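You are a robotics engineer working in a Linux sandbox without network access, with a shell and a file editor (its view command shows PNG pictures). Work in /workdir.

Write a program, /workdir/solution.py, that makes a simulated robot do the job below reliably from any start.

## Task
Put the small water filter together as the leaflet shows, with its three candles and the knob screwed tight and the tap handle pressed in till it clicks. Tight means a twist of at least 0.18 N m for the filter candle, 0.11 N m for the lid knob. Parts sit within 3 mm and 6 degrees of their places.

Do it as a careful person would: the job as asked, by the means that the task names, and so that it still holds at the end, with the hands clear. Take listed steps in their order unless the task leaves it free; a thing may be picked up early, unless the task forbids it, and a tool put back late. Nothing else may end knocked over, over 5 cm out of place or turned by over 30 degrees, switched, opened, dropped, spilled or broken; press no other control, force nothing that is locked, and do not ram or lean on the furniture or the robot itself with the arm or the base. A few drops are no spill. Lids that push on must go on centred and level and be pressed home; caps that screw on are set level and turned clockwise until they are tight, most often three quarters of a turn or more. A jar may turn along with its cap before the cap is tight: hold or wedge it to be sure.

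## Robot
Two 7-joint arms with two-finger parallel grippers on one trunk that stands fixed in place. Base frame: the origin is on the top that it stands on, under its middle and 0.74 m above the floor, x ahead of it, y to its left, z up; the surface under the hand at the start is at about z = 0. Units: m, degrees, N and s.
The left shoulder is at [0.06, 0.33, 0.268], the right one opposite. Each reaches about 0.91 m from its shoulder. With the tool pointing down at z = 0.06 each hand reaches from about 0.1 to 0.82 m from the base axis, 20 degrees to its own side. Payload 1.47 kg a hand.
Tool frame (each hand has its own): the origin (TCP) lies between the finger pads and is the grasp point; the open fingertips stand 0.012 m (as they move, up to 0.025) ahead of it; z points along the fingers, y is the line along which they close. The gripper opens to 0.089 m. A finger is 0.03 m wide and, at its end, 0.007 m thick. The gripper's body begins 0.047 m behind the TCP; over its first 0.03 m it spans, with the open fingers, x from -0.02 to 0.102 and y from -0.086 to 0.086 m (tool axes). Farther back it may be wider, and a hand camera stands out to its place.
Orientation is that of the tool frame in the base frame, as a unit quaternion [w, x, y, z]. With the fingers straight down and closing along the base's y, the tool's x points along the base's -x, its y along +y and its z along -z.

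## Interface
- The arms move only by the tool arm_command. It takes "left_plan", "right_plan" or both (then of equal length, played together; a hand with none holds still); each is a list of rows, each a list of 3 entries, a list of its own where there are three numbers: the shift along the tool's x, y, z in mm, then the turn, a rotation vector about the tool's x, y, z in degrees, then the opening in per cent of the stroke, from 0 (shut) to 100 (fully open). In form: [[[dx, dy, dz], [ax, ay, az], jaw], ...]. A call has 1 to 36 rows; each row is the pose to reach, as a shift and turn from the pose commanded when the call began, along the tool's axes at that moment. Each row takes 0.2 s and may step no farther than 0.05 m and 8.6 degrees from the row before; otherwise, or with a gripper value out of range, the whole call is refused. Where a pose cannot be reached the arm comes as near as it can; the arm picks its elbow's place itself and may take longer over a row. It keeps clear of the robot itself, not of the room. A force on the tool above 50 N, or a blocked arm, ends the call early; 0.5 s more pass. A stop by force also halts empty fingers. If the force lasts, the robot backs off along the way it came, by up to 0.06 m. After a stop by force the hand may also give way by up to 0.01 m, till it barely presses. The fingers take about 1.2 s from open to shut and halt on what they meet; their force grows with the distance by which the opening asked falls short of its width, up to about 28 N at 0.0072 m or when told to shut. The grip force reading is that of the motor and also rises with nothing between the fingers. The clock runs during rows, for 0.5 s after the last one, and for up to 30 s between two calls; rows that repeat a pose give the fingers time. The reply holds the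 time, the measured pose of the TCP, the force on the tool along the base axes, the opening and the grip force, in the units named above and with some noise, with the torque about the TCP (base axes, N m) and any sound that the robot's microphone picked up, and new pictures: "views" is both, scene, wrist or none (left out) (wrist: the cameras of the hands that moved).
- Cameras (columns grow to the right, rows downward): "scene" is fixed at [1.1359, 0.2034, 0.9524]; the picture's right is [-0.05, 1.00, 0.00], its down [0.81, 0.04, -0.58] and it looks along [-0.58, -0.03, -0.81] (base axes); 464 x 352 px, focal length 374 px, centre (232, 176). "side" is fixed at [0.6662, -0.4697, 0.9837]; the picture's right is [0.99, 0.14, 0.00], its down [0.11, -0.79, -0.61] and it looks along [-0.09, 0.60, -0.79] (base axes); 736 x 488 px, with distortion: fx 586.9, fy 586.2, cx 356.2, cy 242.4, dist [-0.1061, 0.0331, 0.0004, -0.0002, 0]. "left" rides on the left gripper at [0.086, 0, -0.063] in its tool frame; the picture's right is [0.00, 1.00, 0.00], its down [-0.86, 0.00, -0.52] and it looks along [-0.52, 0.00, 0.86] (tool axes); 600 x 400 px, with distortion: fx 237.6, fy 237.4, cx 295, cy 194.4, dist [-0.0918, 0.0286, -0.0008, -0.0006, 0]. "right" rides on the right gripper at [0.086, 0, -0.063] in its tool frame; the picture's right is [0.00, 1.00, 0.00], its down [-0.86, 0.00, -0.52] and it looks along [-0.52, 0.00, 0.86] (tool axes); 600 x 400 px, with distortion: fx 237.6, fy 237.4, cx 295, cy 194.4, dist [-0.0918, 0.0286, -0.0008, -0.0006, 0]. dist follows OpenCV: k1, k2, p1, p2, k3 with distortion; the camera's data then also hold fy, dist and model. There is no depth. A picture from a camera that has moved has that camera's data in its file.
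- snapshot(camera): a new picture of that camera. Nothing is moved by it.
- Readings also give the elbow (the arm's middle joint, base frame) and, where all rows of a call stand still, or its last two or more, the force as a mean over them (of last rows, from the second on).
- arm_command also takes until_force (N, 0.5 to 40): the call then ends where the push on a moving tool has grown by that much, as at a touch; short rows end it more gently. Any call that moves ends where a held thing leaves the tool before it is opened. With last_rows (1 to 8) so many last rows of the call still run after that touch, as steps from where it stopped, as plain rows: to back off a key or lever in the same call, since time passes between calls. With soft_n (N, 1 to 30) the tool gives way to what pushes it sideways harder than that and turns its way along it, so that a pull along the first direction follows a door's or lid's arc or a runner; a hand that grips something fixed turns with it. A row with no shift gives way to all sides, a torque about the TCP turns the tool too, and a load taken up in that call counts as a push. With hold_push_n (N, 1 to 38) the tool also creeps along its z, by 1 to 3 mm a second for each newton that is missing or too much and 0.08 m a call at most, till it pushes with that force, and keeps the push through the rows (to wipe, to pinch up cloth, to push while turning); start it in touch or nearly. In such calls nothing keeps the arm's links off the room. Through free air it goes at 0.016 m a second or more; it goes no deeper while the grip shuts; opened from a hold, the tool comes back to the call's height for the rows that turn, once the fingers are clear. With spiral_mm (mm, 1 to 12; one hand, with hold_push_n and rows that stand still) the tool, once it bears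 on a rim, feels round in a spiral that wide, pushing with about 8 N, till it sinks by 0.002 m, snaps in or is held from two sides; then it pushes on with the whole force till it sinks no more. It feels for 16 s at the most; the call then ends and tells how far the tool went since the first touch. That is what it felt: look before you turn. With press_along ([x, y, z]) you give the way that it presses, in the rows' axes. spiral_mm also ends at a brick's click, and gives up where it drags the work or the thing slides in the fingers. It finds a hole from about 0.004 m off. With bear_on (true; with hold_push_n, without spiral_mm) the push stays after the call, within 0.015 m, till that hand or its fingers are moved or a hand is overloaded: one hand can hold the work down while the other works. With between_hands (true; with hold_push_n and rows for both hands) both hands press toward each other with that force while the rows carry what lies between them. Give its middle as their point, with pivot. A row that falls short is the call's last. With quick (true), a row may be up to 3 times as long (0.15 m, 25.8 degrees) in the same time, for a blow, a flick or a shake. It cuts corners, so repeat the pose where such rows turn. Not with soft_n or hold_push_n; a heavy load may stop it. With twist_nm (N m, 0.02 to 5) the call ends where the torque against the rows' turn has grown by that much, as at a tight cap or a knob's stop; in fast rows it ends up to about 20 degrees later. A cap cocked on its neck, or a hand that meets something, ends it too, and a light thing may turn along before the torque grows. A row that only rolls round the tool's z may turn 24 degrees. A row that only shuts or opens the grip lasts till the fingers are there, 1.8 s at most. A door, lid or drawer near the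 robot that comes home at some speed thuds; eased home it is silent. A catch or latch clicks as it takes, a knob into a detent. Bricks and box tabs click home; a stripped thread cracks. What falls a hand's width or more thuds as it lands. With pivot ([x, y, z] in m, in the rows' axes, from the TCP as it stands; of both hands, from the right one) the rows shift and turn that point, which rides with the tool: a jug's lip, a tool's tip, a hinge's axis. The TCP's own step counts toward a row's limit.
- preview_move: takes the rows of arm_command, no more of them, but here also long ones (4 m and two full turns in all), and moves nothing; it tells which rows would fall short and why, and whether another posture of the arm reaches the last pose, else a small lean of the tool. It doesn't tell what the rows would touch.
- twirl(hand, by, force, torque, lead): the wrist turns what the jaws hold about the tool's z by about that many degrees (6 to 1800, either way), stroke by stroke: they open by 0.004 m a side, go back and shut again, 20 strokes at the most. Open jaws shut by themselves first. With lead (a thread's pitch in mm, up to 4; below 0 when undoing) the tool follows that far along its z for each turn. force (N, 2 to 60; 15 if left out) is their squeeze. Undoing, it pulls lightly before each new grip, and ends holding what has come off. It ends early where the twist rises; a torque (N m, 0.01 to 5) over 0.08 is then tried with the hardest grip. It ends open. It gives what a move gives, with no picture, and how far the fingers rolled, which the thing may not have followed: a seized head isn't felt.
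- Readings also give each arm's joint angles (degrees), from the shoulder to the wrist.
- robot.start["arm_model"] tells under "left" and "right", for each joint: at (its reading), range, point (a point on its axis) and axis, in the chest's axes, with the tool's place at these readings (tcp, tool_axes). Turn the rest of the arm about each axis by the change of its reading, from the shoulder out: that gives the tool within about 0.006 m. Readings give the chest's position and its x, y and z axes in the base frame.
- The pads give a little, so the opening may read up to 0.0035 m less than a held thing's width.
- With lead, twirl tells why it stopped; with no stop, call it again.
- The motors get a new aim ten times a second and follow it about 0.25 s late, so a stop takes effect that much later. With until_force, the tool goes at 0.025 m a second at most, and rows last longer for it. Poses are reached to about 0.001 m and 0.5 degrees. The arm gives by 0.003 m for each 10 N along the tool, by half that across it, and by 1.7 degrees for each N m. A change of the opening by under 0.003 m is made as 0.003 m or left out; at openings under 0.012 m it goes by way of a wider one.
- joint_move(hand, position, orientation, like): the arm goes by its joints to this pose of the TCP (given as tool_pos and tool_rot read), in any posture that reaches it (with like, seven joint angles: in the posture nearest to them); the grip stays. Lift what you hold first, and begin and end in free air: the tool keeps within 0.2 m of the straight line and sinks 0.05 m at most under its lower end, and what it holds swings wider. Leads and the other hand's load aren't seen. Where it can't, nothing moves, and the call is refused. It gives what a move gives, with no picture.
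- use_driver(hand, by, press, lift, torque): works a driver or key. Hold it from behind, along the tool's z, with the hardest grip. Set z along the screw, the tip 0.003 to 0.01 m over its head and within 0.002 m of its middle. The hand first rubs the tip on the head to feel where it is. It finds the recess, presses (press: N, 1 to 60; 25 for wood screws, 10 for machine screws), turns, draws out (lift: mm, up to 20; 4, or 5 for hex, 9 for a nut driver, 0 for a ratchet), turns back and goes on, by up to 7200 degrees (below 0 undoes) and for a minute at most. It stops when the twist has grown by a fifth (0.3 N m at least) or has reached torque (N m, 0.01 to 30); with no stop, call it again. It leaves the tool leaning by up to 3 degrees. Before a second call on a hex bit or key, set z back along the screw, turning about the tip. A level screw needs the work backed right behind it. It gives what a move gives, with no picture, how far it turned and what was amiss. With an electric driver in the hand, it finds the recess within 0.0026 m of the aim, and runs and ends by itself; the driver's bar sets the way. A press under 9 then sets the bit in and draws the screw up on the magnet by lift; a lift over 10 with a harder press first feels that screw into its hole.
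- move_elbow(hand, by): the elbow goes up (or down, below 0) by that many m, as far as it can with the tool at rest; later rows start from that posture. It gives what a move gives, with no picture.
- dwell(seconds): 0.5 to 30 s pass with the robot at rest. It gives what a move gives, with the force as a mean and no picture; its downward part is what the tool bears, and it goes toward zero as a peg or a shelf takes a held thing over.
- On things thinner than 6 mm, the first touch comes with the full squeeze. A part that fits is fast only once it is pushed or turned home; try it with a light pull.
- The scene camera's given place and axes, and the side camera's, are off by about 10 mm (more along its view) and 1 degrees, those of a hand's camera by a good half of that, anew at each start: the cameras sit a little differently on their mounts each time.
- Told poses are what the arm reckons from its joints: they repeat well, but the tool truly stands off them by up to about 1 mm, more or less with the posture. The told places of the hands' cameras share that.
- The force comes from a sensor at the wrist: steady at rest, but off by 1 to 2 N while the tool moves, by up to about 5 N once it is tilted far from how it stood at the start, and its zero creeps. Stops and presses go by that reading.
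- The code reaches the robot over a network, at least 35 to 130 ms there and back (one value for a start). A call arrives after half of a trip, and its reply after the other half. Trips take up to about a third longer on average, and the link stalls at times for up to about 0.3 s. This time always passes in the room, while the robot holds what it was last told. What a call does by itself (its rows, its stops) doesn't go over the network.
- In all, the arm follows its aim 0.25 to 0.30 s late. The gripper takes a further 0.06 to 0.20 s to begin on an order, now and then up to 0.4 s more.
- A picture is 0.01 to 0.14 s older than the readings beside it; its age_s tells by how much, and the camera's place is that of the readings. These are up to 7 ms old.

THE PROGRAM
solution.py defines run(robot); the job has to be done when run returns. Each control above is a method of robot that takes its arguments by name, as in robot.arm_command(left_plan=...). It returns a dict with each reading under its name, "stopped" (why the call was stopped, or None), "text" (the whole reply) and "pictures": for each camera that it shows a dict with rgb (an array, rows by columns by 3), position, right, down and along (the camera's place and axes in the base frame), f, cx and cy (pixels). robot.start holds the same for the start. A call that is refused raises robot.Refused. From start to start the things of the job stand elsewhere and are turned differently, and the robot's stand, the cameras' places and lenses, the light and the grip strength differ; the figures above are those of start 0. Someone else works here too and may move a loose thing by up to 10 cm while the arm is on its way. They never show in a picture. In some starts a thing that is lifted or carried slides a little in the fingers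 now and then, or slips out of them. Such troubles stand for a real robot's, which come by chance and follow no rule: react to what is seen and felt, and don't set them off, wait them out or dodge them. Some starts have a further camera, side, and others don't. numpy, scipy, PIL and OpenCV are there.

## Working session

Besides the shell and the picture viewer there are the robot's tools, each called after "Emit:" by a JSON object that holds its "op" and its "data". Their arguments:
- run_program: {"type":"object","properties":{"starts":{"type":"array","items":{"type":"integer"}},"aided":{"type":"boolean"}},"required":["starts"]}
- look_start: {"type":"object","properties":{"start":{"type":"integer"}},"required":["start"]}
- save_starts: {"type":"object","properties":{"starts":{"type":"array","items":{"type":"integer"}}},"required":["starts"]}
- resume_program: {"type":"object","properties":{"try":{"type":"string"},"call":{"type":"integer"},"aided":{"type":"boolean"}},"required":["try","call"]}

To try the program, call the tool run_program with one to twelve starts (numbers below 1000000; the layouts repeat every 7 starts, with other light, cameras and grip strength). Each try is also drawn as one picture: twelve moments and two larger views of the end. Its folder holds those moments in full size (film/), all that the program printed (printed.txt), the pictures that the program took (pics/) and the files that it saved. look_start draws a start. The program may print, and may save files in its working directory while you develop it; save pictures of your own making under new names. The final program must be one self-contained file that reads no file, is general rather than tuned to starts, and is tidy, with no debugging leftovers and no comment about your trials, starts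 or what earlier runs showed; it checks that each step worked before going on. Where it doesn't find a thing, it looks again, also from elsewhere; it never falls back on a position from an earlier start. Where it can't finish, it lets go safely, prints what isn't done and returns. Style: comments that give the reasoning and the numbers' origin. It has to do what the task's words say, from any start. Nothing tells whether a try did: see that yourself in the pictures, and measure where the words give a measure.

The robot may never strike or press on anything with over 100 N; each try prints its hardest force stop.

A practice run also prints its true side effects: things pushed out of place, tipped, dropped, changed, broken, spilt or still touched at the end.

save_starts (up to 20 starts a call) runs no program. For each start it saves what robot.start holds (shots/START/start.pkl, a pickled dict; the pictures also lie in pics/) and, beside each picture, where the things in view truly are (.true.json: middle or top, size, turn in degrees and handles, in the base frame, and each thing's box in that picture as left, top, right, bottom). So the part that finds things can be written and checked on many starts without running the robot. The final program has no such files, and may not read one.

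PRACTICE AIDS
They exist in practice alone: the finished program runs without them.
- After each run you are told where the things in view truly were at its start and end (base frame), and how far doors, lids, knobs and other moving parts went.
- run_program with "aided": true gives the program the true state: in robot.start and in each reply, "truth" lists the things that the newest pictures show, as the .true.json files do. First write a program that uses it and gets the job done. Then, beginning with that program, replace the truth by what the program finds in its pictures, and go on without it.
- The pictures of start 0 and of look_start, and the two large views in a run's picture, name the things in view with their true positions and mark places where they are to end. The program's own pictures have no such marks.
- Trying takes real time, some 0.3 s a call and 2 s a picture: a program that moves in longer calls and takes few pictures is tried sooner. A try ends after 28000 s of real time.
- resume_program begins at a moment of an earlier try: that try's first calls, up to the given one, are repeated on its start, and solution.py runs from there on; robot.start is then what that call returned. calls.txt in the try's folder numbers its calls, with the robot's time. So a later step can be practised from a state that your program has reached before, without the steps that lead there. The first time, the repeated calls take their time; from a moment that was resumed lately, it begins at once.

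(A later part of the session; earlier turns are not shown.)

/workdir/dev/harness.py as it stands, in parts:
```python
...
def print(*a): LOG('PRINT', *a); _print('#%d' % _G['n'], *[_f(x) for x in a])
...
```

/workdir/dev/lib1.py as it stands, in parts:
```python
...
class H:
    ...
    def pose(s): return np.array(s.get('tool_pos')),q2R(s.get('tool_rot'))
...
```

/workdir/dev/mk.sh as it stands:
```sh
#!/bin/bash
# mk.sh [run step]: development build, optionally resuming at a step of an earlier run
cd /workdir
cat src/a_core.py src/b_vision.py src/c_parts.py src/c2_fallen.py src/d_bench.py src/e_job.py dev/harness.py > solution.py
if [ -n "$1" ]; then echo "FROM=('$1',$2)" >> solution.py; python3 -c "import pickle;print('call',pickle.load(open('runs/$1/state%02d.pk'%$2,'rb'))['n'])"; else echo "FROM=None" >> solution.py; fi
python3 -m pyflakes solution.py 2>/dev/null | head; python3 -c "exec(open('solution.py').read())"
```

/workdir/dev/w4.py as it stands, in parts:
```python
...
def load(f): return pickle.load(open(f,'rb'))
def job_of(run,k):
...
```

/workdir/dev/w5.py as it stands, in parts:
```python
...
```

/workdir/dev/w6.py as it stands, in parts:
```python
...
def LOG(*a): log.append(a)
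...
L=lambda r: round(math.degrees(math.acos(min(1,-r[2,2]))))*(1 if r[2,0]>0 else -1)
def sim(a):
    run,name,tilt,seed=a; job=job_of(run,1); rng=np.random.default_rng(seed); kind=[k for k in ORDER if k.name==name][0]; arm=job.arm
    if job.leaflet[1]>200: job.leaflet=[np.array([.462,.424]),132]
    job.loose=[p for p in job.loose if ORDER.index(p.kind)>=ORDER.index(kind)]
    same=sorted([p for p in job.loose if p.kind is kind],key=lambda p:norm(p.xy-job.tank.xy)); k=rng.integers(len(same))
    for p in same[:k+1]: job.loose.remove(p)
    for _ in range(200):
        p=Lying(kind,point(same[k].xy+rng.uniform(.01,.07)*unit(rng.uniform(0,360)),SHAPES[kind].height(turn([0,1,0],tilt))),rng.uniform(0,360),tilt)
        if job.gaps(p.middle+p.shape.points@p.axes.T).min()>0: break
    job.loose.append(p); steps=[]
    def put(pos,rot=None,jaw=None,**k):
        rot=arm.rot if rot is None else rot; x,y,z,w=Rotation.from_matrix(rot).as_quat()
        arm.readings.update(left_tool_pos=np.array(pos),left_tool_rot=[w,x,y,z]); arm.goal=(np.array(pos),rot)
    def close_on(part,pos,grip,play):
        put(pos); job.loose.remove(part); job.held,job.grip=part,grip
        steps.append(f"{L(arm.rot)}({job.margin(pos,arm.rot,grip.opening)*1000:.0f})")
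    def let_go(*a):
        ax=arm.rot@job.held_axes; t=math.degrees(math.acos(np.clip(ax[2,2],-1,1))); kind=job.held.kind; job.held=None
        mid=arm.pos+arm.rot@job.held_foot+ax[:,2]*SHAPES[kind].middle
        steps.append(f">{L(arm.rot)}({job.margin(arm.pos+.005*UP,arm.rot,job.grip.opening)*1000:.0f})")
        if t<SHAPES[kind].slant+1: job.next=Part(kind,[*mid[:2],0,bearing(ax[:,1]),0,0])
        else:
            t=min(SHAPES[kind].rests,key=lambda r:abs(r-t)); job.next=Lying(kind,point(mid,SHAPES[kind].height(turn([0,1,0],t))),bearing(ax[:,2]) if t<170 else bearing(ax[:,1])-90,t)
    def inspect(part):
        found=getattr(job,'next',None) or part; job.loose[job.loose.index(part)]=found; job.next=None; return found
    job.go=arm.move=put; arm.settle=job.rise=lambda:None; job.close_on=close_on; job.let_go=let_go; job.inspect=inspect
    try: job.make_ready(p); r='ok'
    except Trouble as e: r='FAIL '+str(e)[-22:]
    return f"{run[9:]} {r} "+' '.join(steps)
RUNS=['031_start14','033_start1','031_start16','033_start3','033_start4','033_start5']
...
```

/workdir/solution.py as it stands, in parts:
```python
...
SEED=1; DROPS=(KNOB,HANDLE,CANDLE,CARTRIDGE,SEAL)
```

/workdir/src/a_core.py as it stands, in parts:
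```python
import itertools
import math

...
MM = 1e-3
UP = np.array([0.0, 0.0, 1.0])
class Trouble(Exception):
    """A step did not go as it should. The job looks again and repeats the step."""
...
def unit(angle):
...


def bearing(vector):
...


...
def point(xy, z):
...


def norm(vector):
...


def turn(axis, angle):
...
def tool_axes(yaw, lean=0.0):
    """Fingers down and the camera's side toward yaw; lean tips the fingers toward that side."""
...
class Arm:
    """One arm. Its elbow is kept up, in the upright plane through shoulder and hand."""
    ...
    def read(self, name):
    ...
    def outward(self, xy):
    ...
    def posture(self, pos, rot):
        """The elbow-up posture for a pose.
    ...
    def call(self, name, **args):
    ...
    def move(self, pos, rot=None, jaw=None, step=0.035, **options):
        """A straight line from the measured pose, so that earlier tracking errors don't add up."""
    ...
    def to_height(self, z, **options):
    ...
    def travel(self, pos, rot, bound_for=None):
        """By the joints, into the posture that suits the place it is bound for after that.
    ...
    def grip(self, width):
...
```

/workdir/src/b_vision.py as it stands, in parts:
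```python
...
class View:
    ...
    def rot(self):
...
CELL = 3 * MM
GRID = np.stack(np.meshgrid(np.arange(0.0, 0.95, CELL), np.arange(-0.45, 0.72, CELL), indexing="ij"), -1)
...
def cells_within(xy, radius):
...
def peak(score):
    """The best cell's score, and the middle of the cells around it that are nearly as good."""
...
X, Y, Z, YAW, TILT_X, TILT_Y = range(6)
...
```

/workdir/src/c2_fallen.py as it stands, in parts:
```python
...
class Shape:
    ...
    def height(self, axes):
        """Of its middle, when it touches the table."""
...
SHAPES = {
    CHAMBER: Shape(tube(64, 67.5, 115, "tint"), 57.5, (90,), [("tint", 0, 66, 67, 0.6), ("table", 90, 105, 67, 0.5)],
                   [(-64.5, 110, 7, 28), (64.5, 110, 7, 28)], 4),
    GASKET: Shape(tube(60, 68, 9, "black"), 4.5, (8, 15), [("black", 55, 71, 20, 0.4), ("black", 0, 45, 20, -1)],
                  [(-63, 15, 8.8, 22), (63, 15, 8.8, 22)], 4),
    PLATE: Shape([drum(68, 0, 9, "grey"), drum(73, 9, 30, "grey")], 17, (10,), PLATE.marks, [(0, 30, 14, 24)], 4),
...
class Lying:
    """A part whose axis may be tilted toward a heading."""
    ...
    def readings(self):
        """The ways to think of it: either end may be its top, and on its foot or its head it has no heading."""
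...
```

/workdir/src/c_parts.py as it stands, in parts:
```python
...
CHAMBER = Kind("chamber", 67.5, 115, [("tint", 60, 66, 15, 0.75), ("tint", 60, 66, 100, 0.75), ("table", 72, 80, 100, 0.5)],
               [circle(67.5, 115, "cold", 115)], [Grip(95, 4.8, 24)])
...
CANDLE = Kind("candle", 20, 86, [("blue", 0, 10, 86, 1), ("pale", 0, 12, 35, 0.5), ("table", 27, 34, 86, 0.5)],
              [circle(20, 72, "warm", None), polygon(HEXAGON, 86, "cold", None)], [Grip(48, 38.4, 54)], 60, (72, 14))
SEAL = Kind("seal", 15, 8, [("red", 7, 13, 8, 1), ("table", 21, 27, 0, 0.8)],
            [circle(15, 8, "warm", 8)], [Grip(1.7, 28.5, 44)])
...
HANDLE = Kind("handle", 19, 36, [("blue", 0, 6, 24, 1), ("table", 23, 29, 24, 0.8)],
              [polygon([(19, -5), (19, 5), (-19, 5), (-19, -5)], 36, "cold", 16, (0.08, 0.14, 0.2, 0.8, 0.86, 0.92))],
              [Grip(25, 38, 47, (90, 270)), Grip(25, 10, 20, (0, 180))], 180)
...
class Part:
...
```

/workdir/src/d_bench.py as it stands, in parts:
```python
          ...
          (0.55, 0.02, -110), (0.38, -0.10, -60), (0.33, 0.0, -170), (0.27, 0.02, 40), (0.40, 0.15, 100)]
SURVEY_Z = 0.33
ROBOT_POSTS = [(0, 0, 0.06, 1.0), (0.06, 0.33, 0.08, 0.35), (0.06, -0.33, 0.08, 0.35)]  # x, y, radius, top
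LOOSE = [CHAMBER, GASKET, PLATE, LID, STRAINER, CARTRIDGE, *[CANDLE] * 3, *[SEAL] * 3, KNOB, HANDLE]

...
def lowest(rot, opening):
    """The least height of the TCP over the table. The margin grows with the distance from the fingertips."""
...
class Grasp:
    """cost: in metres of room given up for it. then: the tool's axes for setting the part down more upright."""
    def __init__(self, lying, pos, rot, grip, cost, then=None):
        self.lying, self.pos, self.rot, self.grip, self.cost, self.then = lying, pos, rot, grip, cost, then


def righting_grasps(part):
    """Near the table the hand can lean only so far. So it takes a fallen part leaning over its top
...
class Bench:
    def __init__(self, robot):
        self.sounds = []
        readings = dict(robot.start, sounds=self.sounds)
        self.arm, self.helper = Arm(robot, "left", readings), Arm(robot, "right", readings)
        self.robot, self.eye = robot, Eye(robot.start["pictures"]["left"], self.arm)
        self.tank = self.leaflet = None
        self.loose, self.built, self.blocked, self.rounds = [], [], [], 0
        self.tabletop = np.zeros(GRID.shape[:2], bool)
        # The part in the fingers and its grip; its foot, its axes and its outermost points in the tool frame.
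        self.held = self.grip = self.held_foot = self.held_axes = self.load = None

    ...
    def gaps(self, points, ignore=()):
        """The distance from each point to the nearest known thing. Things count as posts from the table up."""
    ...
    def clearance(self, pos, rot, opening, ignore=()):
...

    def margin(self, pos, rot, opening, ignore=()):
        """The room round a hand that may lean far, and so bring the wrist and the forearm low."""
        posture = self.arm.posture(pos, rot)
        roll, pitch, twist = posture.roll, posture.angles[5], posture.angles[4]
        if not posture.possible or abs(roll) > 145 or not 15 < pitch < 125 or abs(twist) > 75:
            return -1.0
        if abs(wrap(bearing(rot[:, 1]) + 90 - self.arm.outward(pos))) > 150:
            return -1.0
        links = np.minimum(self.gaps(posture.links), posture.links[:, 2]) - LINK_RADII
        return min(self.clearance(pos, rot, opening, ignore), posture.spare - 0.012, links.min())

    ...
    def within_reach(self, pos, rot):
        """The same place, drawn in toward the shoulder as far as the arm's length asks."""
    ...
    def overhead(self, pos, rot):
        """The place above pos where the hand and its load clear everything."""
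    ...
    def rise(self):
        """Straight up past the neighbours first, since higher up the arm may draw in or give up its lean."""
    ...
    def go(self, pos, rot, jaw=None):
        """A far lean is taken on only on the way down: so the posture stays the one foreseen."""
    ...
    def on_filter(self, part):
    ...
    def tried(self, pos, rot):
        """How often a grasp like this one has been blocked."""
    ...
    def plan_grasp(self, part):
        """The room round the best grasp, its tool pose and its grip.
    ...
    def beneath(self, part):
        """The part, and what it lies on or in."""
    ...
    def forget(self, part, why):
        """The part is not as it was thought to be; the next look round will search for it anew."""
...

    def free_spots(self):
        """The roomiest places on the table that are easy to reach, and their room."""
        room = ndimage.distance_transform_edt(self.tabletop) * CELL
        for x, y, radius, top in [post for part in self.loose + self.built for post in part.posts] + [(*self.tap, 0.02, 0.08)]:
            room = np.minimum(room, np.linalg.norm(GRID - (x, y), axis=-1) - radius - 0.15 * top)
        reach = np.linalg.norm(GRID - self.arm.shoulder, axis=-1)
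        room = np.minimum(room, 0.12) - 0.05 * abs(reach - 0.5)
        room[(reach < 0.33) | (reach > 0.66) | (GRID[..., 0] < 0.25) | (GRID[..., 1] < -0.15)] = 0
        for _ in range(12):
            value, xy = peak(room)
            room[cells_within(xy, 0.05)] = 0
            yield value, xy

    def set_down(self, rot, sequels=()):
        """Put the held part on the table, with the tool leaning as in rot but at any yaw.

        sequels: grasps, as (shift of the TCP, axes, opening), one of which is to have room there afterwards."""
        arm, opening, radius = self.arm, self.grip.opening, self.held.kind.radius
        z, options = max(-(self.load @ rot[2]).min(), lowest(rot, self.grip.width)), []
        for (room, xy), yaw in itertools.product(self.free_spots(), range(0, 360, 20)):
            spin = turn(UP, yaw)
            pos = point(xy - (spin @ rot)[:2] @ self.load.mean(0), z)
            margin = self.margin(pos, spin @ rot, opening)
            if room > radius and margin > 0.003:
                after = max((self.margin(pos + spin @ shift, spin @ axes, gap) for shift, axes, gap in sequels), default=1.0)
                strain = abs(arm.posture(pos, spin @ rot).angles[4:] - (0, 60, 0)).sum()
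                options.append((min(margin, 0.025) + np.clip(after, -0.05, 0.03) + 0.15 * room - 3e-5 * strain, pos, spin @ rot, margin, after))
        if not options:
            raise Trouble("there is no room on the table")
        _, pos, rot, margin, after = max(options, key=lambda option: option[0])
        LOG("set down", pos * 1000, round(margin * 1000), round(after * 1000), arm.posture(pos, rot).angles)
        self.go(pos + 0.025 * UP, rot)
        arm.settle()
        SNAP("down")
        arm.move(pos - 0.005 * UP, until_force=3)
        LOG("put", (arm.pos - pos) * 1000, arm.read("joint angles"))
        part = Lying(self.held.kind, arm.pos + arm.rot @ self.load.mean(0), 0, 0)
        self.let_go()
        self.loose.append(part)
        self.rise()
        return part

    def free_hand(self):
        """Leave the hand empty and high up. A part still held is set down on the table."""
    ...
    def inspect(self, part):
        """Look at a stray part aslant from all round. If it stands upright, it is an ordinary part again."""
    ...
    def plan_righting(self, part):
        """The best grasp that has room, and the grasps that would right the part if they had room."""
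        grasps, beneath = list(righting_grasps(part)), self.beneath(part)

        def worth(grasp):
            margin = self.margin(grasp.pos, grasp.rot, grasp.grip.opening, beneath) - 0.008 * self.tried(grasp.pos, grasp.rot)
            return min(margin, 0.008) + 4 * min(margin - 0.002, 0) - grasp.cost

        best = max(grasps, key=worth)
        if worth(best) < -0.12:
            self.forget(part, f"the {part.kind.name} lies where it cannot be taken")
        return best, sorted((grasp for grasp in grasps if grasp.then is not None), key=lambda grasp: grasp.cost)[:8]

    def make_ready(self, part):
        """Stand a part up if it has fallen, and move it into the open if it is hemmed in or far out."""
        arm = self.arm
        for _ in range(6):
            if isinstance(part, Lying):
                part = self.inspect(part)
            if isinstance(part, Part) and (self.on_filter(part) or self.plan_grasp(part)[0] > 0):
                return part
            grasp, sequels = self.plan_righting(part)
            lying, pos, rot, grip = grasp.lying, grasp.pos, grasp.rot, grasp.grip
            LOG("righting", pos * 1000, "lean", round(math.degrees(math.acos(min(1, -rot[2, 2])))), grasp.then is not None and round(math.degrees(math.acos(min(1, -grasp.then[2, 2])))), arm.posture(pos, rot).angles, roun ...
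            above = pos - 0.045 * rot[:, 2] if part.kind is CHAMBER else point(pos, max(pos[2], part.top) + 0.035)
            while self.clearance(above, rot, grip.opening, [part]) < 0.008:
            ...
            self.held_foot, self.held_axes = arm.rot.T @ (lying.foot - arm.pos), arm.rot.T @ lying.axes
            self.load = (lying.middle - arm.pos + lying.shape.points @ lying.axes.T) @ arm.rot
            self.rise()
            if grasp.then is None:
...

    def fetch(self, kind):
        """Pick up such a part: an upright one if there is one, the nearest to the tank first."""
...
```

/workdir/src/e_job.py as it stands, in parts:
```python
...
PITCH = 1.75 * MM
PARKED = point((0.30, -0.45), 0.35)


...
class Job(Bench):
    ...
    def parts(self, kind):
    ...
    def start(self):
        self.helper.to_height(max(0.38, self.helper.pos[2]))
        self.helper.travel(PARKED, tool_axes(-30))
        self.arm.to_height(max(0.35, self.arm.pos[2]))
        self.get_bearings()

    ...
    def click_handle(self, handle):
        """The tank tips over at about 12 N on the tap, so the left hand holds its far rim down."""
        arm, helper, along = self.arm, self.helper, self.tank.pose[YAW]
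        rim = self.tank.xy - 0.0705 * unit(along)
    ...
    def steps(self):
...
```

```bash
cd /workdir; python3 - <<'E'
s=open('src/d_bench.py').read()
old=s[s.index('    def set_down(self'):s.index('        _, pos, rot, margin, after = max(options')]
new='''    def landings(self, spots, load, rot, grip):
        """Tool poses that put a load on the table with the tool leaning as in rot, and their margins."""
        z = max(-(load @ rot[2]).min(), lowest(rot, grip.width))
        for (room, xy), yaw in itertools.product(spots, range(0, 360, 15)):
            spin = turn(UP, yaw)
            pos = point(xy - (spin @ rot)[:2] @ load.mean(0), z)
            margin = self.margin(pos, spin @ rot, grip.opening)
            if margin > 0.003:
                yield room, pos, spin, margin

    def set_down(self, rot, sequels=()):
        """Put the held part on the table.

        sequels: grasps, as (shift of the TCP, axes, opening), one of which is to have room there afterwards."""
        arm, options = self.arm, []
        for room, pos, spin, margin in self.landings(self.free_spots(self.held.kind), self.load, rot, self.grip):
            after = max((self.margin(pos + spin @ shift, spin @ axes, gap) for shift, axes, gap in sequels), default=1.0)
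            strain = abs(arm.posture(pos, spin @ rot).angles[4:] - (0, 60, 0)).sum()
            options.append((min(margin, 0.025) + np.clip(after, -0.05, 0.03) + 0.15 * room - 3e-5 * strain, pos, spin @ rot, margin, after))
        if not options:
            raise Trouble("there is no room on the table")
'''
s=s.replace(old,new)
old=s[s.index('    def free_spots(self'):s.index('    def landings(self')]
new='''    def free_spots(self, kind):
        """The roomiest places on the table that are easy to reach, and their room."""
        room = ndimage.distance_transform_edt(self.tabletop) * CELL
        for x, y, radius, top in [post for part in self.loose + self.built for post in part.posts] + [(*self.tap, 0.02, 0.08)]:
            room = np.minimum(room, np.linalg.norm(GRID - (x, y), axis=-1) - radius - 0.15 * top)
        reach = np.linalg.norm(GRID - self.arm.shoulder, axis=-1)
        room = np.minimum(room, 0.12) - 0.05 * abs(reach - 0.5)
        room[(reach < 0.33) | (reach > 0.66) | (GRID[..., 0] < 0.25) | (GRID[..., 1] < -0.15)] = 0
        spots = []
        for _ in range(16):
            spots.append(peak(room))
            room[cells_within(spots[-1][1], 0.05)] = 0
        return [(room, xy) for room, xy in spots if room > max(kind.radius, 0.025)]

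'''
s=s.replace(old,new)
s=s.replace('''        self.lying, self.pos, self.rot, self.grip, self.cost, self.then = lying, pos, rot, grip, cost, then
''','''        self.lying, self.pos, self.rot, self.grip, self.cost, self.then = lying, pos, rot, grip, cost, then
        self.load = (lying.middle - pos + lying.shape.points @ lying.axes.T) @ rot
''')
s=s.replace('''        grasps, beneath = list(righting_grasps(part)), self.beneath(part)
''','''        spots, beneath = self.free_spots(part.kind), self.beneath(part)
        grasps = [grasp for grasp in righting_grasps(part)
                  if grasp.then is None or any(self.landings(spots, grasp.load, grasp.then, grasp.grip))]
''')
s=s.replace('''            self.load = (lying.middle - arm.pos + lying.shape.points @ lying.axes.T) @ arm.rot
''','''            self.load = grasp.load + (pos - arm.pos) @ rot
''')
s=s.replace("abs(roll) > 145 or not 15 < pitch < 125 or abs(twist) > 75","abs(roll) > 157 or not 15 < pitch < 125 or abs(twist) > 78")
open('src/d_bench.py','w').write(s)
E
time python3 dev/w6.py 2 handle:110 handle:180 candle:90
```

```text
handle:110 14 ok 0(14) >0(36) -38(21) >69(5) | 14 FAIL ndle does not stand up 0(8) >0(37) 0(26) >0(26) 0(26) >0(26) 0(26) >0(26) 0(26) >0(26) 0(26) >0(26) | 1 ok -15(10) >-15(27) -38(35) >69(4) | 1 ok -38(16) >69(4) | 16 ok 30(-9) >30(16) -38(36) >69(10) | 16 ok -15(-2) >-15(25) -38(29) >69(12) | 3 FAIL ndle does not stand up -15(15) >-15(14) 0(21) >0(33) 0(33) >0(31) 0(31) >0(33) 0(33) >0(31) 0(31) >0(33) | 3 FAIL ndle does not stand up 0(17) >0(4) 0(20) >0(20) 0(20) >0(20) 0(20) >0(20) 0(20) >0(20) 0(20) >0(20) | 4 ok -38(8) >69(9) | 4 ok 30(2) >30(29) -38(35) >69(10) | 5 FAIL ndle does not stand up 0(9) >0(30) 0(14) >0(22) 0(22) >0(22) 0(22) >0(22) 0(22) >0(22) 0(22) >0(22) |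 5 FAIL s no room on the table 0(14) >0(30) -38(2)
handle:180 14 ok -15(19) >41(24) -38(2) >69(5) | 14 FAIL ndle does not stand up 0(8) >0(38) 45(8) >-11(34) 0(37) >0(34) 0(26) >0(26) 0(26) >0(26) 0(26) >0(26) | 1 ok 45(13) >-11(49) 0(37) >0(37) -38(35) >69(4) | 1 ok -30(16) >26(29) 0(24) >0(37) -38(35) >69(4) | 16 ok 66(-10) >-4(43) 0(37) >0(37) -38(34) >69(10) | 16 ok -30(-8) >26(31) -38(13) >69(14) | 3 FAIL ndle does not stand up -15(15) >-15(27) 45(13) >-11(31) 0(25) >0(33) 0(33) >0(31) 0(31) >0(33) 0(33) >0(31) | 3 FAIL s no room on the table 0(17) >0(23) 45(13) >-11(31) 0(26) >0(23) -38(4) | 4 ok -38(-1) >18(35) -38(3) >69(8) | 4 ok 0(2) >0(41) 45(29) >-11(29) 0(31) >0(25) -38(38) >69(10) | 5 FAIL ndle does not stand up 45(9) >-11(45) 0(32) >0(30) 0(14) >0(22) 0(22) >0(22) 0(22) >0(22) 0(22) >0(22) | 5 FAIL s no room on the table -30(10) >26(28) 0(30) >0(33) 0(37) >0(30) -38(2)
candle:90 14 ok 0(77) >0(72) -38(26) >52(25) | 14 ok 0(15) >0(63) -38(27) >52(29) | 1 ok 15(66) >15(66) -38(27) >52(32) | 1 ok 0(10) >0(52) -30(43) >60(29) | 16 ok 45(14) >-45(39) | 16 ok 0(15) >0(50) -38(27) >52(30) | 3 ok 0(11) >0(38) 45(28) >-45(38) | 3 ok -30(20) >60(32) | 4 ok 45(49) >-45(48) | 4 ok 0(16) >0(59) -38(34) >52(42) | 5 ok 0(23) >0(60) -30(29) >60(30) | 5 ok 0(75) >0(60) -30(67) >60(40)
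real	1m12.549s
user	2m2.858s
sys	0m6.383s
```

```bash
cd /workdir; cat > tmp/h3.py <<'E'
exec(open('/workdir/dev/w6.py').read().split("if __name__")[0])
def one(run):
    job=job_of(run,1)
    if job.leaflet[1]>200: job.leaflet=[np.array([.462,.424]),132]
    job.loose=[p for p in job.loose if p.kind is not HANDLE]
    room = ndimage.distance_transform_edt(job.tabletop) * CELL
    out=[]
    for arm in (job.arm,job.helper):
        job.arm=arm; res=[]
        for i in range(80,300,8):
            for j in range(0,390,8):
                xy=GRID[i,j]
                if room[i,j]<.05 or job.gaps(point(xy,0)[None])[0]<.03 or not .3<norm(xy-arm.shoulder)<.75 or norm(xy-(.06,.33))>.72: continue
                rel=[r for r in (-120,-105,-90,-75,75,90,105,120)]
                res.append(max((job.margin(point(xy,.028),tool_axes(arm.outward(xy)+r,69),.048),*np.round(xy*1000),r) for r in rel))
        res.sort(reverse=True); out.append(f"{arm.side}: n>3mm {sum(r[0]>.003 for r in res)} n>15mm {sum(r[0]>.015 for r in res)} best "+str([(round(r[0]*1000),int(r[1]),int(r[2]),r[3]) for r in res[:3]]))
    return run+' '+' ; '.join(out)
print('\n'.join(Pool(2).map(one,RUNS)))
E
time python3 tmp/h3.py
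```

```text
031_start14 left: n>3mm 3 n>15mm 0 best [(7, 600, 54, -90), (7, 600, 30, -90), (3, 624, 54, -90)] ; right: n>3mm 17 n>15mm 12 best [(25, 552, -90, 105), (25, 528, -66, 90), (25, 528, -90, 105)]
033_start1 left: n>3mm 3 n>15mm 0 best [(7, 576, 6, -75), (4, 528, -114, -90), (4, 576, -66, -75)] ; right: n>3mm 42 n>15mm 31 best [(25, 576, -42, 90), (25, 576, -66, 90), (25, 552, -42, 90)]
031_start16 left: n>3mm 9 n>15mm 0 best [(10, 576, -66, -75), (9, 552, -42, -90), (8, 552, -66, -90)] ; right: n>3mm 30 n>15mm 20 best [(25, 552, -90, 105), (25, 528, -90, 105), (25, 528, -114, 105)]
033_start3 left: n>3mm 2 n>15mm 0 best [(8, 624, -18, -75), (7, 600, -18, -90), (0, 360, 6, 90)] ; right: n>3mm 24 n>15mm 15 best [(25, 600, -42, 90), (25, 576, -42, 90), (25, 576, -66, 90)]
033_start4 left: n>3mm 10 n>15mm 0 best [(13, 600, -18, -75), (9, 576, -18, -90), (9, 576, -42, -90)] ; right: n>3mm 19 n>15mm 12 best [(25, 576, -66, 90), (25, 552, -66, 90), (25, 552, -90, 105)]
033_start5 left: n>3mm 5 n>15mm 0 best [(5, 576, -18, -90), (5, 600, -42, -75), (5, 576, 54, -90)] ; right: n>3mm 30 n>15mm 21 best [(25, 576, -66, 90), (25, 552, -66, 90), (25, 552, -90, 105)]
real	0m4.117s
user	0m6.601s
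sys	0m0.100s
```

```bash
cd /workdir; sed -n '/^class Grasp/,/^class Bench/p' src/d_bench.py; sed -n '/def free_spots/,$p' src/d_bench.py
```

```text
class Grasp:
    """cost: in metres of room given up for it. then: the tool's axes for setting the part down more upright."""

    def __init__(self, lying, pos, rot, grip, cost, then=None):
        self.lying, self.pos, self.rot, self.grip, self.cost, self.then = lying, pos, rot, grip, cost, then
        self.load = (lying.middle - pos + lying.shape.points @ lying.axes.T) @ rot


def righting_grasps(part):
    """Near the table the hand can lean only so far. So it takes a fallen part leaning over its top
    end, and sets it down leaning the other way. The other grasps only serve to move the part."""
    if isinstance(part, Part):
        part = Lying(part.kind, part.pose[:3] + SHAPES[part.kind].middle * UP, part.pose[YAW] - 90, 0)
    for lying in part.readings():
        shape, tilt = lying.shape, lying.tilt
        holds = [(hold, grip, (0, 180)) for hold, grip in shape.holds]
        if lying.kind.radius < 0.02 and tilt > 0:       # a small part can be moved end to end too
            span = shape.points @ lying.axes.T @ point(unit(lying.heading), 0)
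            holds.append((lying.axes.T @ point(unit(lying.heading) * (span.max() + span.min()) / 2, 0),
                          Grip(0, np.ptp(span) / MM - 2, np.ptp(span) / MM + 10), (90, 270)))
        for rank, (hold, grip, sides) in enumerate(holds):
            for side, lean in itertools.product(sides, (-30, -15, 0, 15, 30, 38, 45, 52, 59, 66)):
                rot = tool_axes(lying.heading + side, lean if side == 180 else -lean)
                pos = lying.middle + lying.axes @ hold - (fingertip(grip.width) - 0.012) * rot[:, 2]
                lift = max(0.0, lowest(rot, grip.width) - pos[2])
                pos[2] += lift
                if lift * abs(rot[2]).max() > 0.0145 or lying.kind is CHAMBER and tilt - lean > 55:
                    continue    # off the pads, or the inner finger would not come in by the chamber's open end
                cost = 0.002 * rank + 0.1 * lift
                yield Grasp(lying, pos, rot, grip, cost + 0.012 + 1e-4 * abs(lean))
                # From its head a part is only tipped onto its side, and may drop farther.
                full = tilt - shape.rests[-2] if tilt > 150 else tilt
                for pitch in (full, 0.8 * full if tilt > 150 else full - shape.slant) if tilt and side % 180 == 0 else ():
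                    back = turn(lying.axes[:, 1], -pitch)
                    drop = lowest(back @ rot, grip.width) - shape.height(back @ lying.axes) - (back @ (pos - lying.middle))[2]
                    if drop < (0.003 if shape.slant < 8 and tilt < 150 else 0.012) and abs(pitch - lean) < 70 and pitch > 0:
                        yield Grasp(lying, pos, rot, grip, cost + 0.3 * max(drop, 0) + 1e-4 * (full - pitch)
                                    + 5e-7 * (lean ** 2 + (pitch - lean) ** 2), back @ rot)


class Bench:
    def free_spots(self, kind):
        """The roomiest places on the table that are easy to reach, and their room."""
        room = ndimage.distance_transform_edt(self.tabletop) * CELL
        for x, y, radius, top in [post for part in self.loose + self.built for post in part.posts] + [(*self.tap, 0.02, 0.08)]:
            room = np.minimum(room, np.linalg.norm(GRID - (x, y), axis=-1) - radius - 0.15 * top)
        reach = np.linalg.norm(GRID - self.arm.shoulder, axis=-1)
        room = np.minimum(room, 0.12) - 0.05 * abs(reach - 0.5)
        room[(reach < 0.33) | (reach > 0.66) | (GRID[..., 0] < 0.25) | (GRID[..., 1] < -0.15)] = 0
        spots = []
        for _ in range(16):
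            spots.append(peak(room))
            room[cells_within(spots[-1][1], 0.05)] = 0
        return [(room, xy) for room, xy in spots if room > max(kind.radius, 0.025)]

    def landings(self, spots, load, rot, grip):
        """Tool poses that put a load on the table with the tool leaning as in rot, and their margins."""
        z = max(-(load @ rot[2]).min(), lowest(rot, grip.width))
        for (room, xy), yaw in itertools.product(spots, range(0, 360, 15)):
            spin = turn(UP, yaw)
            pos = point(xy - (spin @ rot)[:2] @ load.mean(0), z)
            margin = self.margin(pos, spin @ rot, grip.opening)
            if margin > 0.003:
                yield room, pos, spin, margin

    def set_down(self, rot, sequels=()):
        """Put the held part on the table.

        sequels: grasps, as (shift of the TCP, axes, opening), one of which is to have room there afterwards."""
        arm, options = self.arm, []
        for room, pos, spin, margin in self.landings(self.free_spots(self.held.kind), self.load, rot, self.grip):
            after = max((self.margin(pos + spin @ shift, spin @ axes, gap) for shift, axes, gap in sequels), default=1.0)
            strain = abs(arm.posture(pos, spin @ rot).angles[4:] - (0, 60, 0)).sum()
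            options.append((min(margin, 0.025) + np.clip(after, -0.05, 0.03) + 0.15 * room - 3e-5 * strain, pos, spin @ rot, margin, after))
        if not options:
            raise Trouble("there is no room on the table")
        _, pos, rot, margin, after = max(options, key=lambda option: option[0])
        LOG("set down", pos * 1000, round(margin * 1000), round(after * 1000), arm.posture(pos, rot).angles)
        self.go(pos + 0.025 * UP, rot)
        arm.settle()
        SNAP("down")
        arm.move(pos - 0.005 * UP, until_force=3)
        LOG("put", (arm.pos - pos) * 1000, arm.read("joint angles"))
        part = Lying(self.held.kind, arm.pos + arm.rot @ self.load.mean(0), 0, 0)
        self.let_go()
        self.loose.append(part)
        self.rise()
        return part

    def free_hand(self):
        """Leave the hand empty and high up. A part still held is set down on the table."""
        arm = self.arm
        arm.call("dwell", seconds=0.5)
        arm.goal = (arm.pos, tool_axes(arm.yaw) if abs(arm.rot[2, 2]) > 0.995 else arm.rot)
        if self.held is not None and arm.holds(self.grip.width, 4 * MM):
            self.rise()
            self.set_down(arm.goal[1])
        elif self.held is None and arm.read("grasp_force") > 1.5:
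            arm.grip(min(STROKE, arm.opening + 0.01))
        self.held = None
        self.rise()

    # --- Standing up what has fallen ---

    def inspect(self, part):
        """Look at a stray part aslant from all round. If it stands upright, it is an ordinary part again."""
        kind, middle = part.kind, point(part.xy, part.top)
        views = [self.look(middle, max(0.055, kind.height), tool_axes(self.arm.outward(part.xy) + side), aside=0.085)
                 for side in (-135, -45, 45, 135)]
        views = [view for view in views if view.shows(view.project(part.middle + part.shape.points @ part.axes.T)).mean() > 0.9]
        like, found = find_lie(views, kind, part.xy) if len(views) > 1 else (0, None)
        if like < 0.35:
            self.forget(part, f"the {kind.name} is not where it seemed to be")
        if kind is KNOB and abs(found.tilt - 90) > 70:      # its silhouettes are alike either way up, but its hole shows
            hole, ring = (np.mean([view.sample("light", view.project(point(found.xy, found.top) + circle(radius, 0, None).points))
                                   for view in views]) for radius in (1.5, 11))
            LOG("hole", float(hole / ring))
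            found = Lying(kind, found.middle, 0, 180 * (hole < 0.7 * ring))
        rest = min(found.shape.rests, key=lambda rest: abs(rest - found.tilt))
        if abs(found.tilt - rest) < 7 and kind.radius < 0.06:     # a small part's tilt is known better than it is seen
            axes = turn([0, 1, 0], rest)
            found = Lying(kind, point(found.xy, max(found.shape.height(axes), found.middle[2] - 0.004)), found.heading, rest)
        if found.tilt < (4 if kind.radius > 0.06 else 15):
            level = min(LEVELS, key=lambda level: abs(level - found.middle[2] + found.shape.middle))
            found = Part(kind, [*found.xy, level, found.heading + 90, 0, 0])
        self.loose[self.loose.index(part)] = found
        return found

    def plan_righting(self, part):
        """The best grasp that has room, and the grasps that would right the part if they had room."""
        spots, beneath = self.free_spots(part.kind), self.beneath(part)
        grasps = [grasp for grasp in righting_grasps(part)
                  if grasp.then is None or any(self.landings(spots, grasp.load, grasp.then, grasp.grip))]

        def worth(grasp):
            margin = self.margin(grasp.pos, grasp.rot, grasp.grip.opening, beneath) - 0.008 * self.tried(grasp.pos, grasp.rot)
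            return min(margin, 0.008) + 4 * min(margin - 0.002, 0) - grasp.cost

        best = max(grasps, key=worth)
        if worth(best) < -0.12:
            self.forget(part, f"the {part.kind.name} lies where it cannot be taken")
        return best, sorted((grasp for grasp in grasps if grasp.then is not None), key=lambda grasp: grasp.cost)[:8]

    def make_ready(self, part):
        """Stand a part up if it has fallen, and move it into the open if it is hemmed in or far out."""
        arm = self.arm
        for _ in range(6):
            if isinstance(part, Lying):
                part = self.inspect(part)
            if isinstance(part, Part) and (self.on_filter(part) or self.plan_grasp(part)[0] > 0):
                return part
            grasp, sequels = self.plan_righting(part)
            lying, pos, rot, grip = grasp.lying, grasp.pos, grasp.rot, grasp.grip
            LOG("righting", pos * 1000, "lean", round(math.degrees(math.acos(min(1, -rot[2, 2])))), grasp.then is not None and round(math.degrees(math.acos(min(1, -grasp.then[2, 2])))), arm.posture(pos, rot).angles, round(self.margin(pos, rot, grip.opening, self.beneath(part)) * 1000), round(grip.width * 1000))
            above = pos - 0.045 * rot[:, 2] if part.kind is CHAMBER else point(pos, max(pos[2], part.top) + 0.035)
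            while self.clearance(above, rot, grip.opening, [part]) < 0.008:
                above = above + 0.01 * UP
            self.go(above, rot, grip.opening)
            self.close_on(part, pos, grip, 5 * MM)
            LOG("took", arm.opening * 1000, arm.read("joint angles"))
            self.held_foot, self.held_axes = arm.rot.T @ (lying.foot - arm.pos), arm.rot.T @ lying.axes
            self.load = grasp.load + (pos - arm.pos) @ rot
            self.rise()
            if grasp.then is None:
                part = self.set_down(rot, [(other.pos - pos, other.rot, other.grip.opening) for other in sequels])
            else:
                part = self.set_down(grasp.then)
        self.forget(part, f"the {part.kind.name} does not stand up")

    def fetch(self, kind):
        """Pick up such a part: an upright one if there is one, the nearest to the tank first."""
        parts = [part for part in self.loose if part.kind is kind]
        if not parts:
            raise Trouble(f"no {kind.name} is in sight")
        part = min(parts, key=lambda part: (isinstance(part, Lying), norm(part.xy - self.tank.xy)))
        self.pick(self.make_ready(part))
```

```bash
cd /workdir; python3 - <<'E'
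s=open('src/d_bench.py').read()
def rep(a,b,n=1):
    global s
    assert s.count(a)>=1,a
    s=s.replace(a,b)
rep('''    """cost: in metres of room given up for it. then: the tool's axes for setting the part down more upright."""

    def __init__(self, lying, pos, rot, grip, cost, then=None):
        self.lying, self.pos, self.rot, self.grip, self.cost, self.then = lying, pos, rot, grip, cost, then
''','''    """cost: in metres of room given up for it. then: the tool's axes for setting the part down more upright."""

    def __init__(self, arm, lying, pos, rot, grip, cost, then=None):
        self.arm, self.lying, self.pos, self.rot, self.grip, self.cost, self.then = arm, lying, pos, rot, grip, cost, then
''')
rep('''def righting_grasps(part):
    """Near the table the hand can lean only so far. So it takes a fallen part leaning over its top
    end, and sets it down leaning the other way. The other grasps only serve to move the part."""
''','''def righting_grasps(part, left, right):
    """Near the table the hand can lean only so far. So it takes a fallen part leaning over its top
    end, and sets it down leaning the other way. The other grasps only serve to move the part.

    A hand that lies almost level needs much room; the right arm finds that beyond the table's edge."""
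''')
rep("yield Grasp(lying, pos, rot, grip, cost + 0.012 + 1e-4 * abs(lean))","yield Grasp(left, lying, pos, rot, grip, cost + 0.012 + 1e-4 * abs(lean))")
rep('''                        yield Grasp(lying, pos, rot, grip, cost + 0.3 * max(drop, 0) + 1e-4 * (full - pitch)
                                    + 5e-7 * (lean ** 2 + (pitch - lean) ** 2), back @ rot)
''','''                        extra = 0.3 * max(drop, 0) + 1e-4 * (full - pitch) + 5e-7 * (lean ** 2 + (pitch - lean) ** 2)
                        for arm in (left, right) if max(lean, pitch - lean) > 62 else (left,):
                            yield Grasp(arm, lying, pos, rot, grip, cost + extra, back @ rot)
''')
rep('''        self.arm, self.helper = Arm(robot, "left", readings), Arm(robot, "right", readings)
''','''        self.left, self.right = Arm(robot, "left", readings), Arm(robot, "right", readings)
        self.arm = self.left    # the one at work
''')
rep('''    def margin(self, pos, rot, opening, ignore=()):
        """The room round a hand that may lean far, and so bring the wrist and the forearm low."""
        posture = self.arm.posture(pos, rot)
''','''    def margin(self, arm, pos, rot, opening, ignore=()):
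        """The room round a hand that may lean far, and so bring the wrist and the forearm low."""
        posture = arm.posture(pos, rot)
''')
rep("+ 90 - self.arm.outward(pos))) > 150","+ 90 - arm.outward(pos))) > 150")
rep("room = ndimage.distance_transform_edt(self.tabletop) * CELL\n","room = ndimage.distance_transform_edt(self.tabletop) * CELL - 0.02\n")
rep("reach = np.linalg.norm(GRID - self.arm.shoulder, axis=-1)","reach = np.linalg.norm(GRID - self.left.shoulder, axis=-1)")
rep("def landings(self, spots, load, rot, grip):","def landings(self, arm, spots, load, rot, grip):")
rep("margin = self.margin(pos, spin @ rot, grip.opening)","margin = self.margin(arm, pos, spin @ rot, grip.opening)")
rep("sequels: grasps, as (shift of the TCP, axes, opening), one of which is to have room there afterwards.","sequels: grasps, each with its TCP's place counted from the present one. One of them is to have room afterwards.")
rep("self.landings(self.free_spots(self.held.kind), self.load, rot, self.grip)","self.landings(arm, self.free_spots(self.held.kind), self.load, rot, self.grip)")
rep("after = max((self.margin(pos + spin @ shift, spin @ axes, gap) for shift, axes, gap in sequels), default=1.0)",
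'''after = max((self.margin(grasp.arm, pos + spin @ shift, spin @ grasp.rot, grasp.grip.opening) for grasp, shift in sequels),
                        default=1.0)''')
rep('''        grasps = [grasp for grasp in righting_grasps(part)
                  if grasp.then is None or any(self.landings(spots, grasp.load, grasp.then, grasp.grip))]
''','''        grasps = [grasp for grasp in righting_grasps(part, self.left, self.right) if grasp.then is None
                  or any(margin > 0.012 for *_, margin in self.landings(grasp.arm, spots, grasp.load, grasp.then, grasp.grip))]
''')
rep("margin = self.margin(grasp.pos, grasp.rot, grasp.grip.opening, beneath) - 0.008 * self.tried(grasp.pos, grasp.rot)",
    "margin = self.margin(grasp.arm, grasp.pos, grasp.rot, grasp.grip.opening, beneath) - 0.008 * self.tried(grasp.pos, grasp.rot)")
old=s[s.index('    def make_ready(self'):s.index('    def fetch(self')]
rep(old,'''    def shift(self, part, grasp, sequels):
        """Take the part with that grasp and set it down in the open."""
        arm, pos, rot, grip = self.arm, grasp.pos, grasp.rot, grasp.grip
        LOG("righting", arm.side, pos * 1000, "lean", round(math.degrees(math.acos(min(1, -rot[2, 2])))), grasp.then is not None and round(math.degrees(math.acos(min(1, -grasp.then[2, 2])))), arm.posture(pos, rot).angles, round(self.margin(arm, pos, rot, grip.opening, self.beneath(part)) * 1000), round(grip.width * 1000))
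        above = pos - 0.045 * rot[:, 2] if part.kind is CHAMBER else point(pos, max(pos[2], part.top) + 0.035)
        while self.clearance(above, rot, grip.opening, [part]) < 0.008:
            above = above + 0.01 * UP
        self.go(above, rot, grip.opening)
        self.close_on(part, pos, grip, 5 * MM)
        LOG("took", arm.opening * 1000, arm.read("joint angles"))
        self.held_foot, self.held_axes = arm.rot.T @ (grasp.lying.foot - arm.pos), arm.rot.T @ grasp.lying.axes
        self.load = grasp.load + (pos - arm.pos) @ rot
        self.rise()
        if grasp.then is None:
            return self.set_down(rot, [(other, other.pos - pos) for other in sequels])
        return self.set_down(grasp.then)

    @contextlib.contextmanager
    def working_with(self, arm):
        """The right arm works only while the left one waits on its own side."""
        if arm is self.left:
            yield
            return
        self.go(self.overhead(WAITING, tool_axes(0)), tool_axes(0))
        self.arm = arm
        try:
            try:
                yield
            finally:
                self.free_hand()
                self.park()
        finally:
            self.arm = self.left

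    def park(self):
        self.right.travel(PARKED, tool_axes(-30))

    def make_ready(self, part):
        """Stand a part up if it has fallen, and move it into the open if it is hemmed in or far out."""
        for _ in range(6):
            if isinstance(part, Lying):
                part = self.inspect(part)
            if isinstance(part, Part) and (self.on_filter(part) or self.plan_grasp(part)[0] > 0):
                return part
            grasp, sequels = self.plan_righting(part)
            with self.working_with(grasp.arm):
                part = self.shift(part, grasp, sequels)
        self.forget(part, f"the {part.kind.name} does not stand up")

''')
rep('SURVEY_Z = 0.33\n','SURVEY_Z = 0.33\nWAITING, PARKED = point((0.45, 0.33), 0.35), point((0.30, -0.45), 0.35)     # the left hand and the right one\n')
open('src/d_bench.py','w').write(s)
s=open('src/e_job.py').read()
rep('PARKED = point((0.30, -0.45), 0.35)\n','')
rep('''        self.helper.to_height(max(0.38, self.helper.pos[2]))
        self.helper.travel(PARKED, tool_axes(-30))
''','''        self.right.to_height(max(0.38, self.right.pos[2]))
        self.park()
''')
rep('arm, helper, along = self.arm, self.helper, self.tank.pose[YAW]','arm, helper, along = self.left, self.right, self.tank.pose[YAW]')
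rep('helper.travel(PARKED, tool_axes(-30))','self.park()')
open('src/e_job.py','w').write(s)
s=open('src/a_core.py').read()
rep('import itertools\n','import contextlib\nimport itertools\n')
open('src/a_core.py','w').write(s)
s=open('dev/harness.py').read(); rep('job.helper','job.right'); open('dev/harness.py','w').write(s)
s=open('dev/w6.py').read()
old=s[s.index('    def put('):s.index('    def inspect(')]
rep(old,'''    def putter(arm):
      def put(pos,rot=None,jaw=None,**k):
        rot=arm.rot if rot is None else rot; x,y,z,w=Rotation.from_matrix(rot).as_quat()
        arm.readings.update({arm.side+'_tool_pos':np.array(pos),arm.side+'_tool_rot':[w,x,y,z]}); arm.goal=(np.array(pos),rot)
      return put
    def close_on(part,pos,grip,play):
        arm=job.arm; arm.move(pos); job.loose.remove(part); job.held,job.grip=part,grip
        steps.append(f"{'R'*(arm is job.right)}{L(arm.rot)}({job.margin(arm,pos,arm.rot,grip.opening)*1000:.0f})")
    def let_go(*a):
        arm=job.arm; ax=arm.rot@job.held_axes; t=math.degrees(math.acos(np.clip(ax[2,2],-1,1))); kind=job.held.kind; job.held=None
        mid=arm.pos+arm.rot@job.held_foot+ax[:,2]*SHAPES[kind].middle
        steps.append(f">{L(arm.rot)}({job.margin(arm,arm.pos+.005*UP,arm.rot,job.grip.opening)*1000:.0f})")
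        if t<SHAPES[kind].slant+1: job.next=Part(kind,[*mid[:2],0,bearing(ax[:,1]),0,0])
        else:
            t=min(SHAPES[kind].rests,key=lambda r:abs(r-t)); job.next=Lying(kind,point(mid,SHAPES[kind].height(turn([0,1,0],t))),bearing(ax[:,2]) if t<170 else bearing(ax[:,1])-90,t)
''')
rep("job.go=arm.move=put; arm.settle=job.rise=lambda:None;","job.go=lambda *a,**k: job.arm.move(*a,**k); job.left.move=putter(job.left); job.right.move=putter(job.right); job.left.settle=job.right.settle=job.rise=job.park=job.free_hand=lambda:None;")
open('dev/w6.py','w').write(s)
E
time python3 dev/w6.py 2 handle:110 handle:180 knob:84 knob:180 cartridge:112 seal:90
```

```text
handle:110 14 ok 0(14) >0(33) R66(28) >-41(29) | 14 ok 0(8) >0(37) R66(26) >-41(28) | 1 ok -15(10) >-15(23) R-38(33) >69(26) | 1 ok 0(13) >0(37) R66(28) >-41(26) | 16 ok 30(-9) >30(14) R-38(32) >69(26) | 16 ok R66(2) >-41(31) | 3 ok -15(15) >-15(19) R-38(35) >69(26) | 3 ok 0(17) >0(33) R66(28) >-41(49) | 4 ok -38(8) >69(16) | 4 ok 30(2) >30(36) -38(29) >69(16) | 5 ok 0(9) >0(26) R-38(43) >69(26) | 5 ok 0(14) >0(37) R66(28) >-41(27)
handle:180 14 ok -15(19) >41(27) 0(21) >0(33) R66(28) >-41(29) | 14 ok 0(8) >0(37) 45(19) >-11(33) 0(26) >0(31) R-38(25) >69(26) | 1 ok 45(13) >-11(49) 0(32) >0(26) R-38(32) >69(26) | 1 ok -30(16) >26(31) 0(33) >0(26) R-38(34) >69(26) | 16 ok 66(-10) >-4(43) 0(37) >0(34) -38(32) >69(16) | 16 ok -30(-8) >26(31) -38(14) >69(14) | 3 ok -15(15) >-15(27) 45(13) >-11(26) 0(15) >0(33) R-38(30) >69(26) | 3 ok 0(17) >0(23) 45(13) >-11(28) 0(15) >0(32) R66(27) >-41(49) | 4 ok -38(-1) >18(27) 0(14) >0(29) R-38(41) >69(26) | 4 ok 0(2) >0(27) 45(20) >-11(26) 0(16) >0(23) R-38(32) >69(26) | 5 ok 45(9) >-11(42) 0(25) >0(26) R-38(43) >69(26) | 5 ok -30(10) >26(25) 0(7) >0(37) R66(28) >-41(27)
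knob:84 14 ok -38(46) >36(86) | 14 ok 59(11) >-15(52) | 1 ok -38(38) >36(86) | 1 ok 45(15) >-29(66) | 16 ok -38(48) >36(28) | 16 ok R-15(20) >69(25) | 3 ok R-15(13) >69(7) | 3 ok -30(25) >44(74) | 4 ok -38(32) >36(28) | 4 ok -38(79) >36(86) | 5 ok -15(9) >59(44) | 5 ok -15(7) >-15(46) 52(58) >-22(54)
knob:180 14 ok -38(46) >39(72) 45(10) >-29(70) | 14 ok -38(64) >39(82) -30(20) >44(74) | 1 ok -38(37) >39(65) 45(10) >-29(66) | 1 ok -38(28) >39(82) -38(22) >36(75) | 16 ok -38(49) >39(74) 45(10) >-29(73) | 16 ok -38(8) >39(73) 45(10) >-29(73) | 3 ok -38(13) >39(82) -38(8) >36(86) | 3 ok -38(32) >39(82) -30(14) >44(74) | 4 ok -38(33) >39(82) -38(11) >36(28) | 4 ok -38(78) >39(82) -38(10) >36(86) | 5 ok -38(23) >39(82) -38(22) >36(86) | 5 ok -38(26) >39(82) -15(22) >59(44)
cartridge:112 14 ok 15(5) >15(19) R66(29) >-46(49) | 14 ok 15(-13) >15(21) R66(29) >-46(29) | 1 ok 30(5) >30(24) 52(25) >-60(31) | 1 ok 0(32) >0(29) 45(24) >-57(23) | 16 ok 0(29) >0(39) R66(29) >-46(30) | 16 ok -15(-1) >-15(26) 45(22) >-57(28) | 3 ok 0(23) >0(26) R66(29) >-46(51) | 3 ok 0(12) >0(35) R66(28) >-46(37) | 4 ok 15(-4) >15(35) 59(18) >-53(37) | 4 ok 0(10) >0(36) 52(38) >-60(26) | 5 ok 0(11) >0(39) R66(29) >-46(36) | 5 ok 0(27) >0(39) R66(29) >-46(32)
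seal:90 14 ok -15(18) >40(42) | 14 ok 15(3) >-40(27) | 1 ok 30(8) >-25(27) | 1 ok 38(2) >-17(38) | 16 ok 45(14) >-10(33) | 16 ok 38(23) >-17(41) | 3 ok 52(20) >-3(27) | 3 ok 15(14) >-40(32) | 4 ok 15(13) >-40(35) | 4 ok 15(13) >-40(30) | 5 ok 15(11) >-40(28) | 5 ok -15(28) >40(33)
real	1m27.872s
user	2m39.543s
sys	0m3.593s
```

```bash
cd /workdir; python3 - <<'E'
s=open('src/d_bench.py').read()
a="return min(margin, 0.008) + 4 * min(margin - 0.002, 0) - grasp.cost"
assert a in s
s=s.replace(a,"return 2 * min(margin, 0.01) + 3 * min(margin - 0.002, 0) - grasp.cost - 0.006 * (grasp.arm is self.right)")
open('src/d_bench.py','w').write(s)
E
cat > dev/drop3.py <<'E'

_pick = Job.pick
def _pick_and_drop(job, part):
    arm, kind = job.arm, part.kind
    if not hasattr(job, 'todrop'):
        job.rng = rng = np.random.default_rng(int(job.robot.start['left_tool_pos'][0] * 1e4 + job.robot.start['pictures']['left']['rgb'][::7, ::7].sum()) + SEED)
        job.todrop = [k for k, p in DROPS.items() if rng.random() < p]; print('own drops:', [k.name for k in job.todrop])
    rng = job.rng
    if kind not in job.todrop or kind in (SEAL, CANDLE) and rng.random() > 1 / (3 - len(job.parts(kind))): return _pick(job, part)
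    job.todrop.remove(kind); job.rise, rise = (lambda: None), job.rise
    def late():
        if job.held is None: rise()
    job.rise = late
    try: _pick(job, part)
    finally: del job.rise
    lean = rng.uniform(0, 8) if kind.radius > .06 else rng.uniform(8, 30)
    arm.move(job.within_reach(arm.pos + rng.uniform(.07, .15) * UP, arm.rot)); level = arm.rot
    arm.move(arm.pos, turn(point(unit(rng.uniform(0, 360)), 0), lean) @ level)
    job.held = None; arm.grip(job.grip.opening + .015); arm.call('dwell', seconds=1); arm.move(arm.pos + .03 * UP, level)
    raise Trouble(f'own drop of the {kind.name}, lean {lean:.0f}')
Job.pick = _pick_and_drop
E
dev/mk.sh; cp -r src dev/src_034
```

```text
(no output)
```

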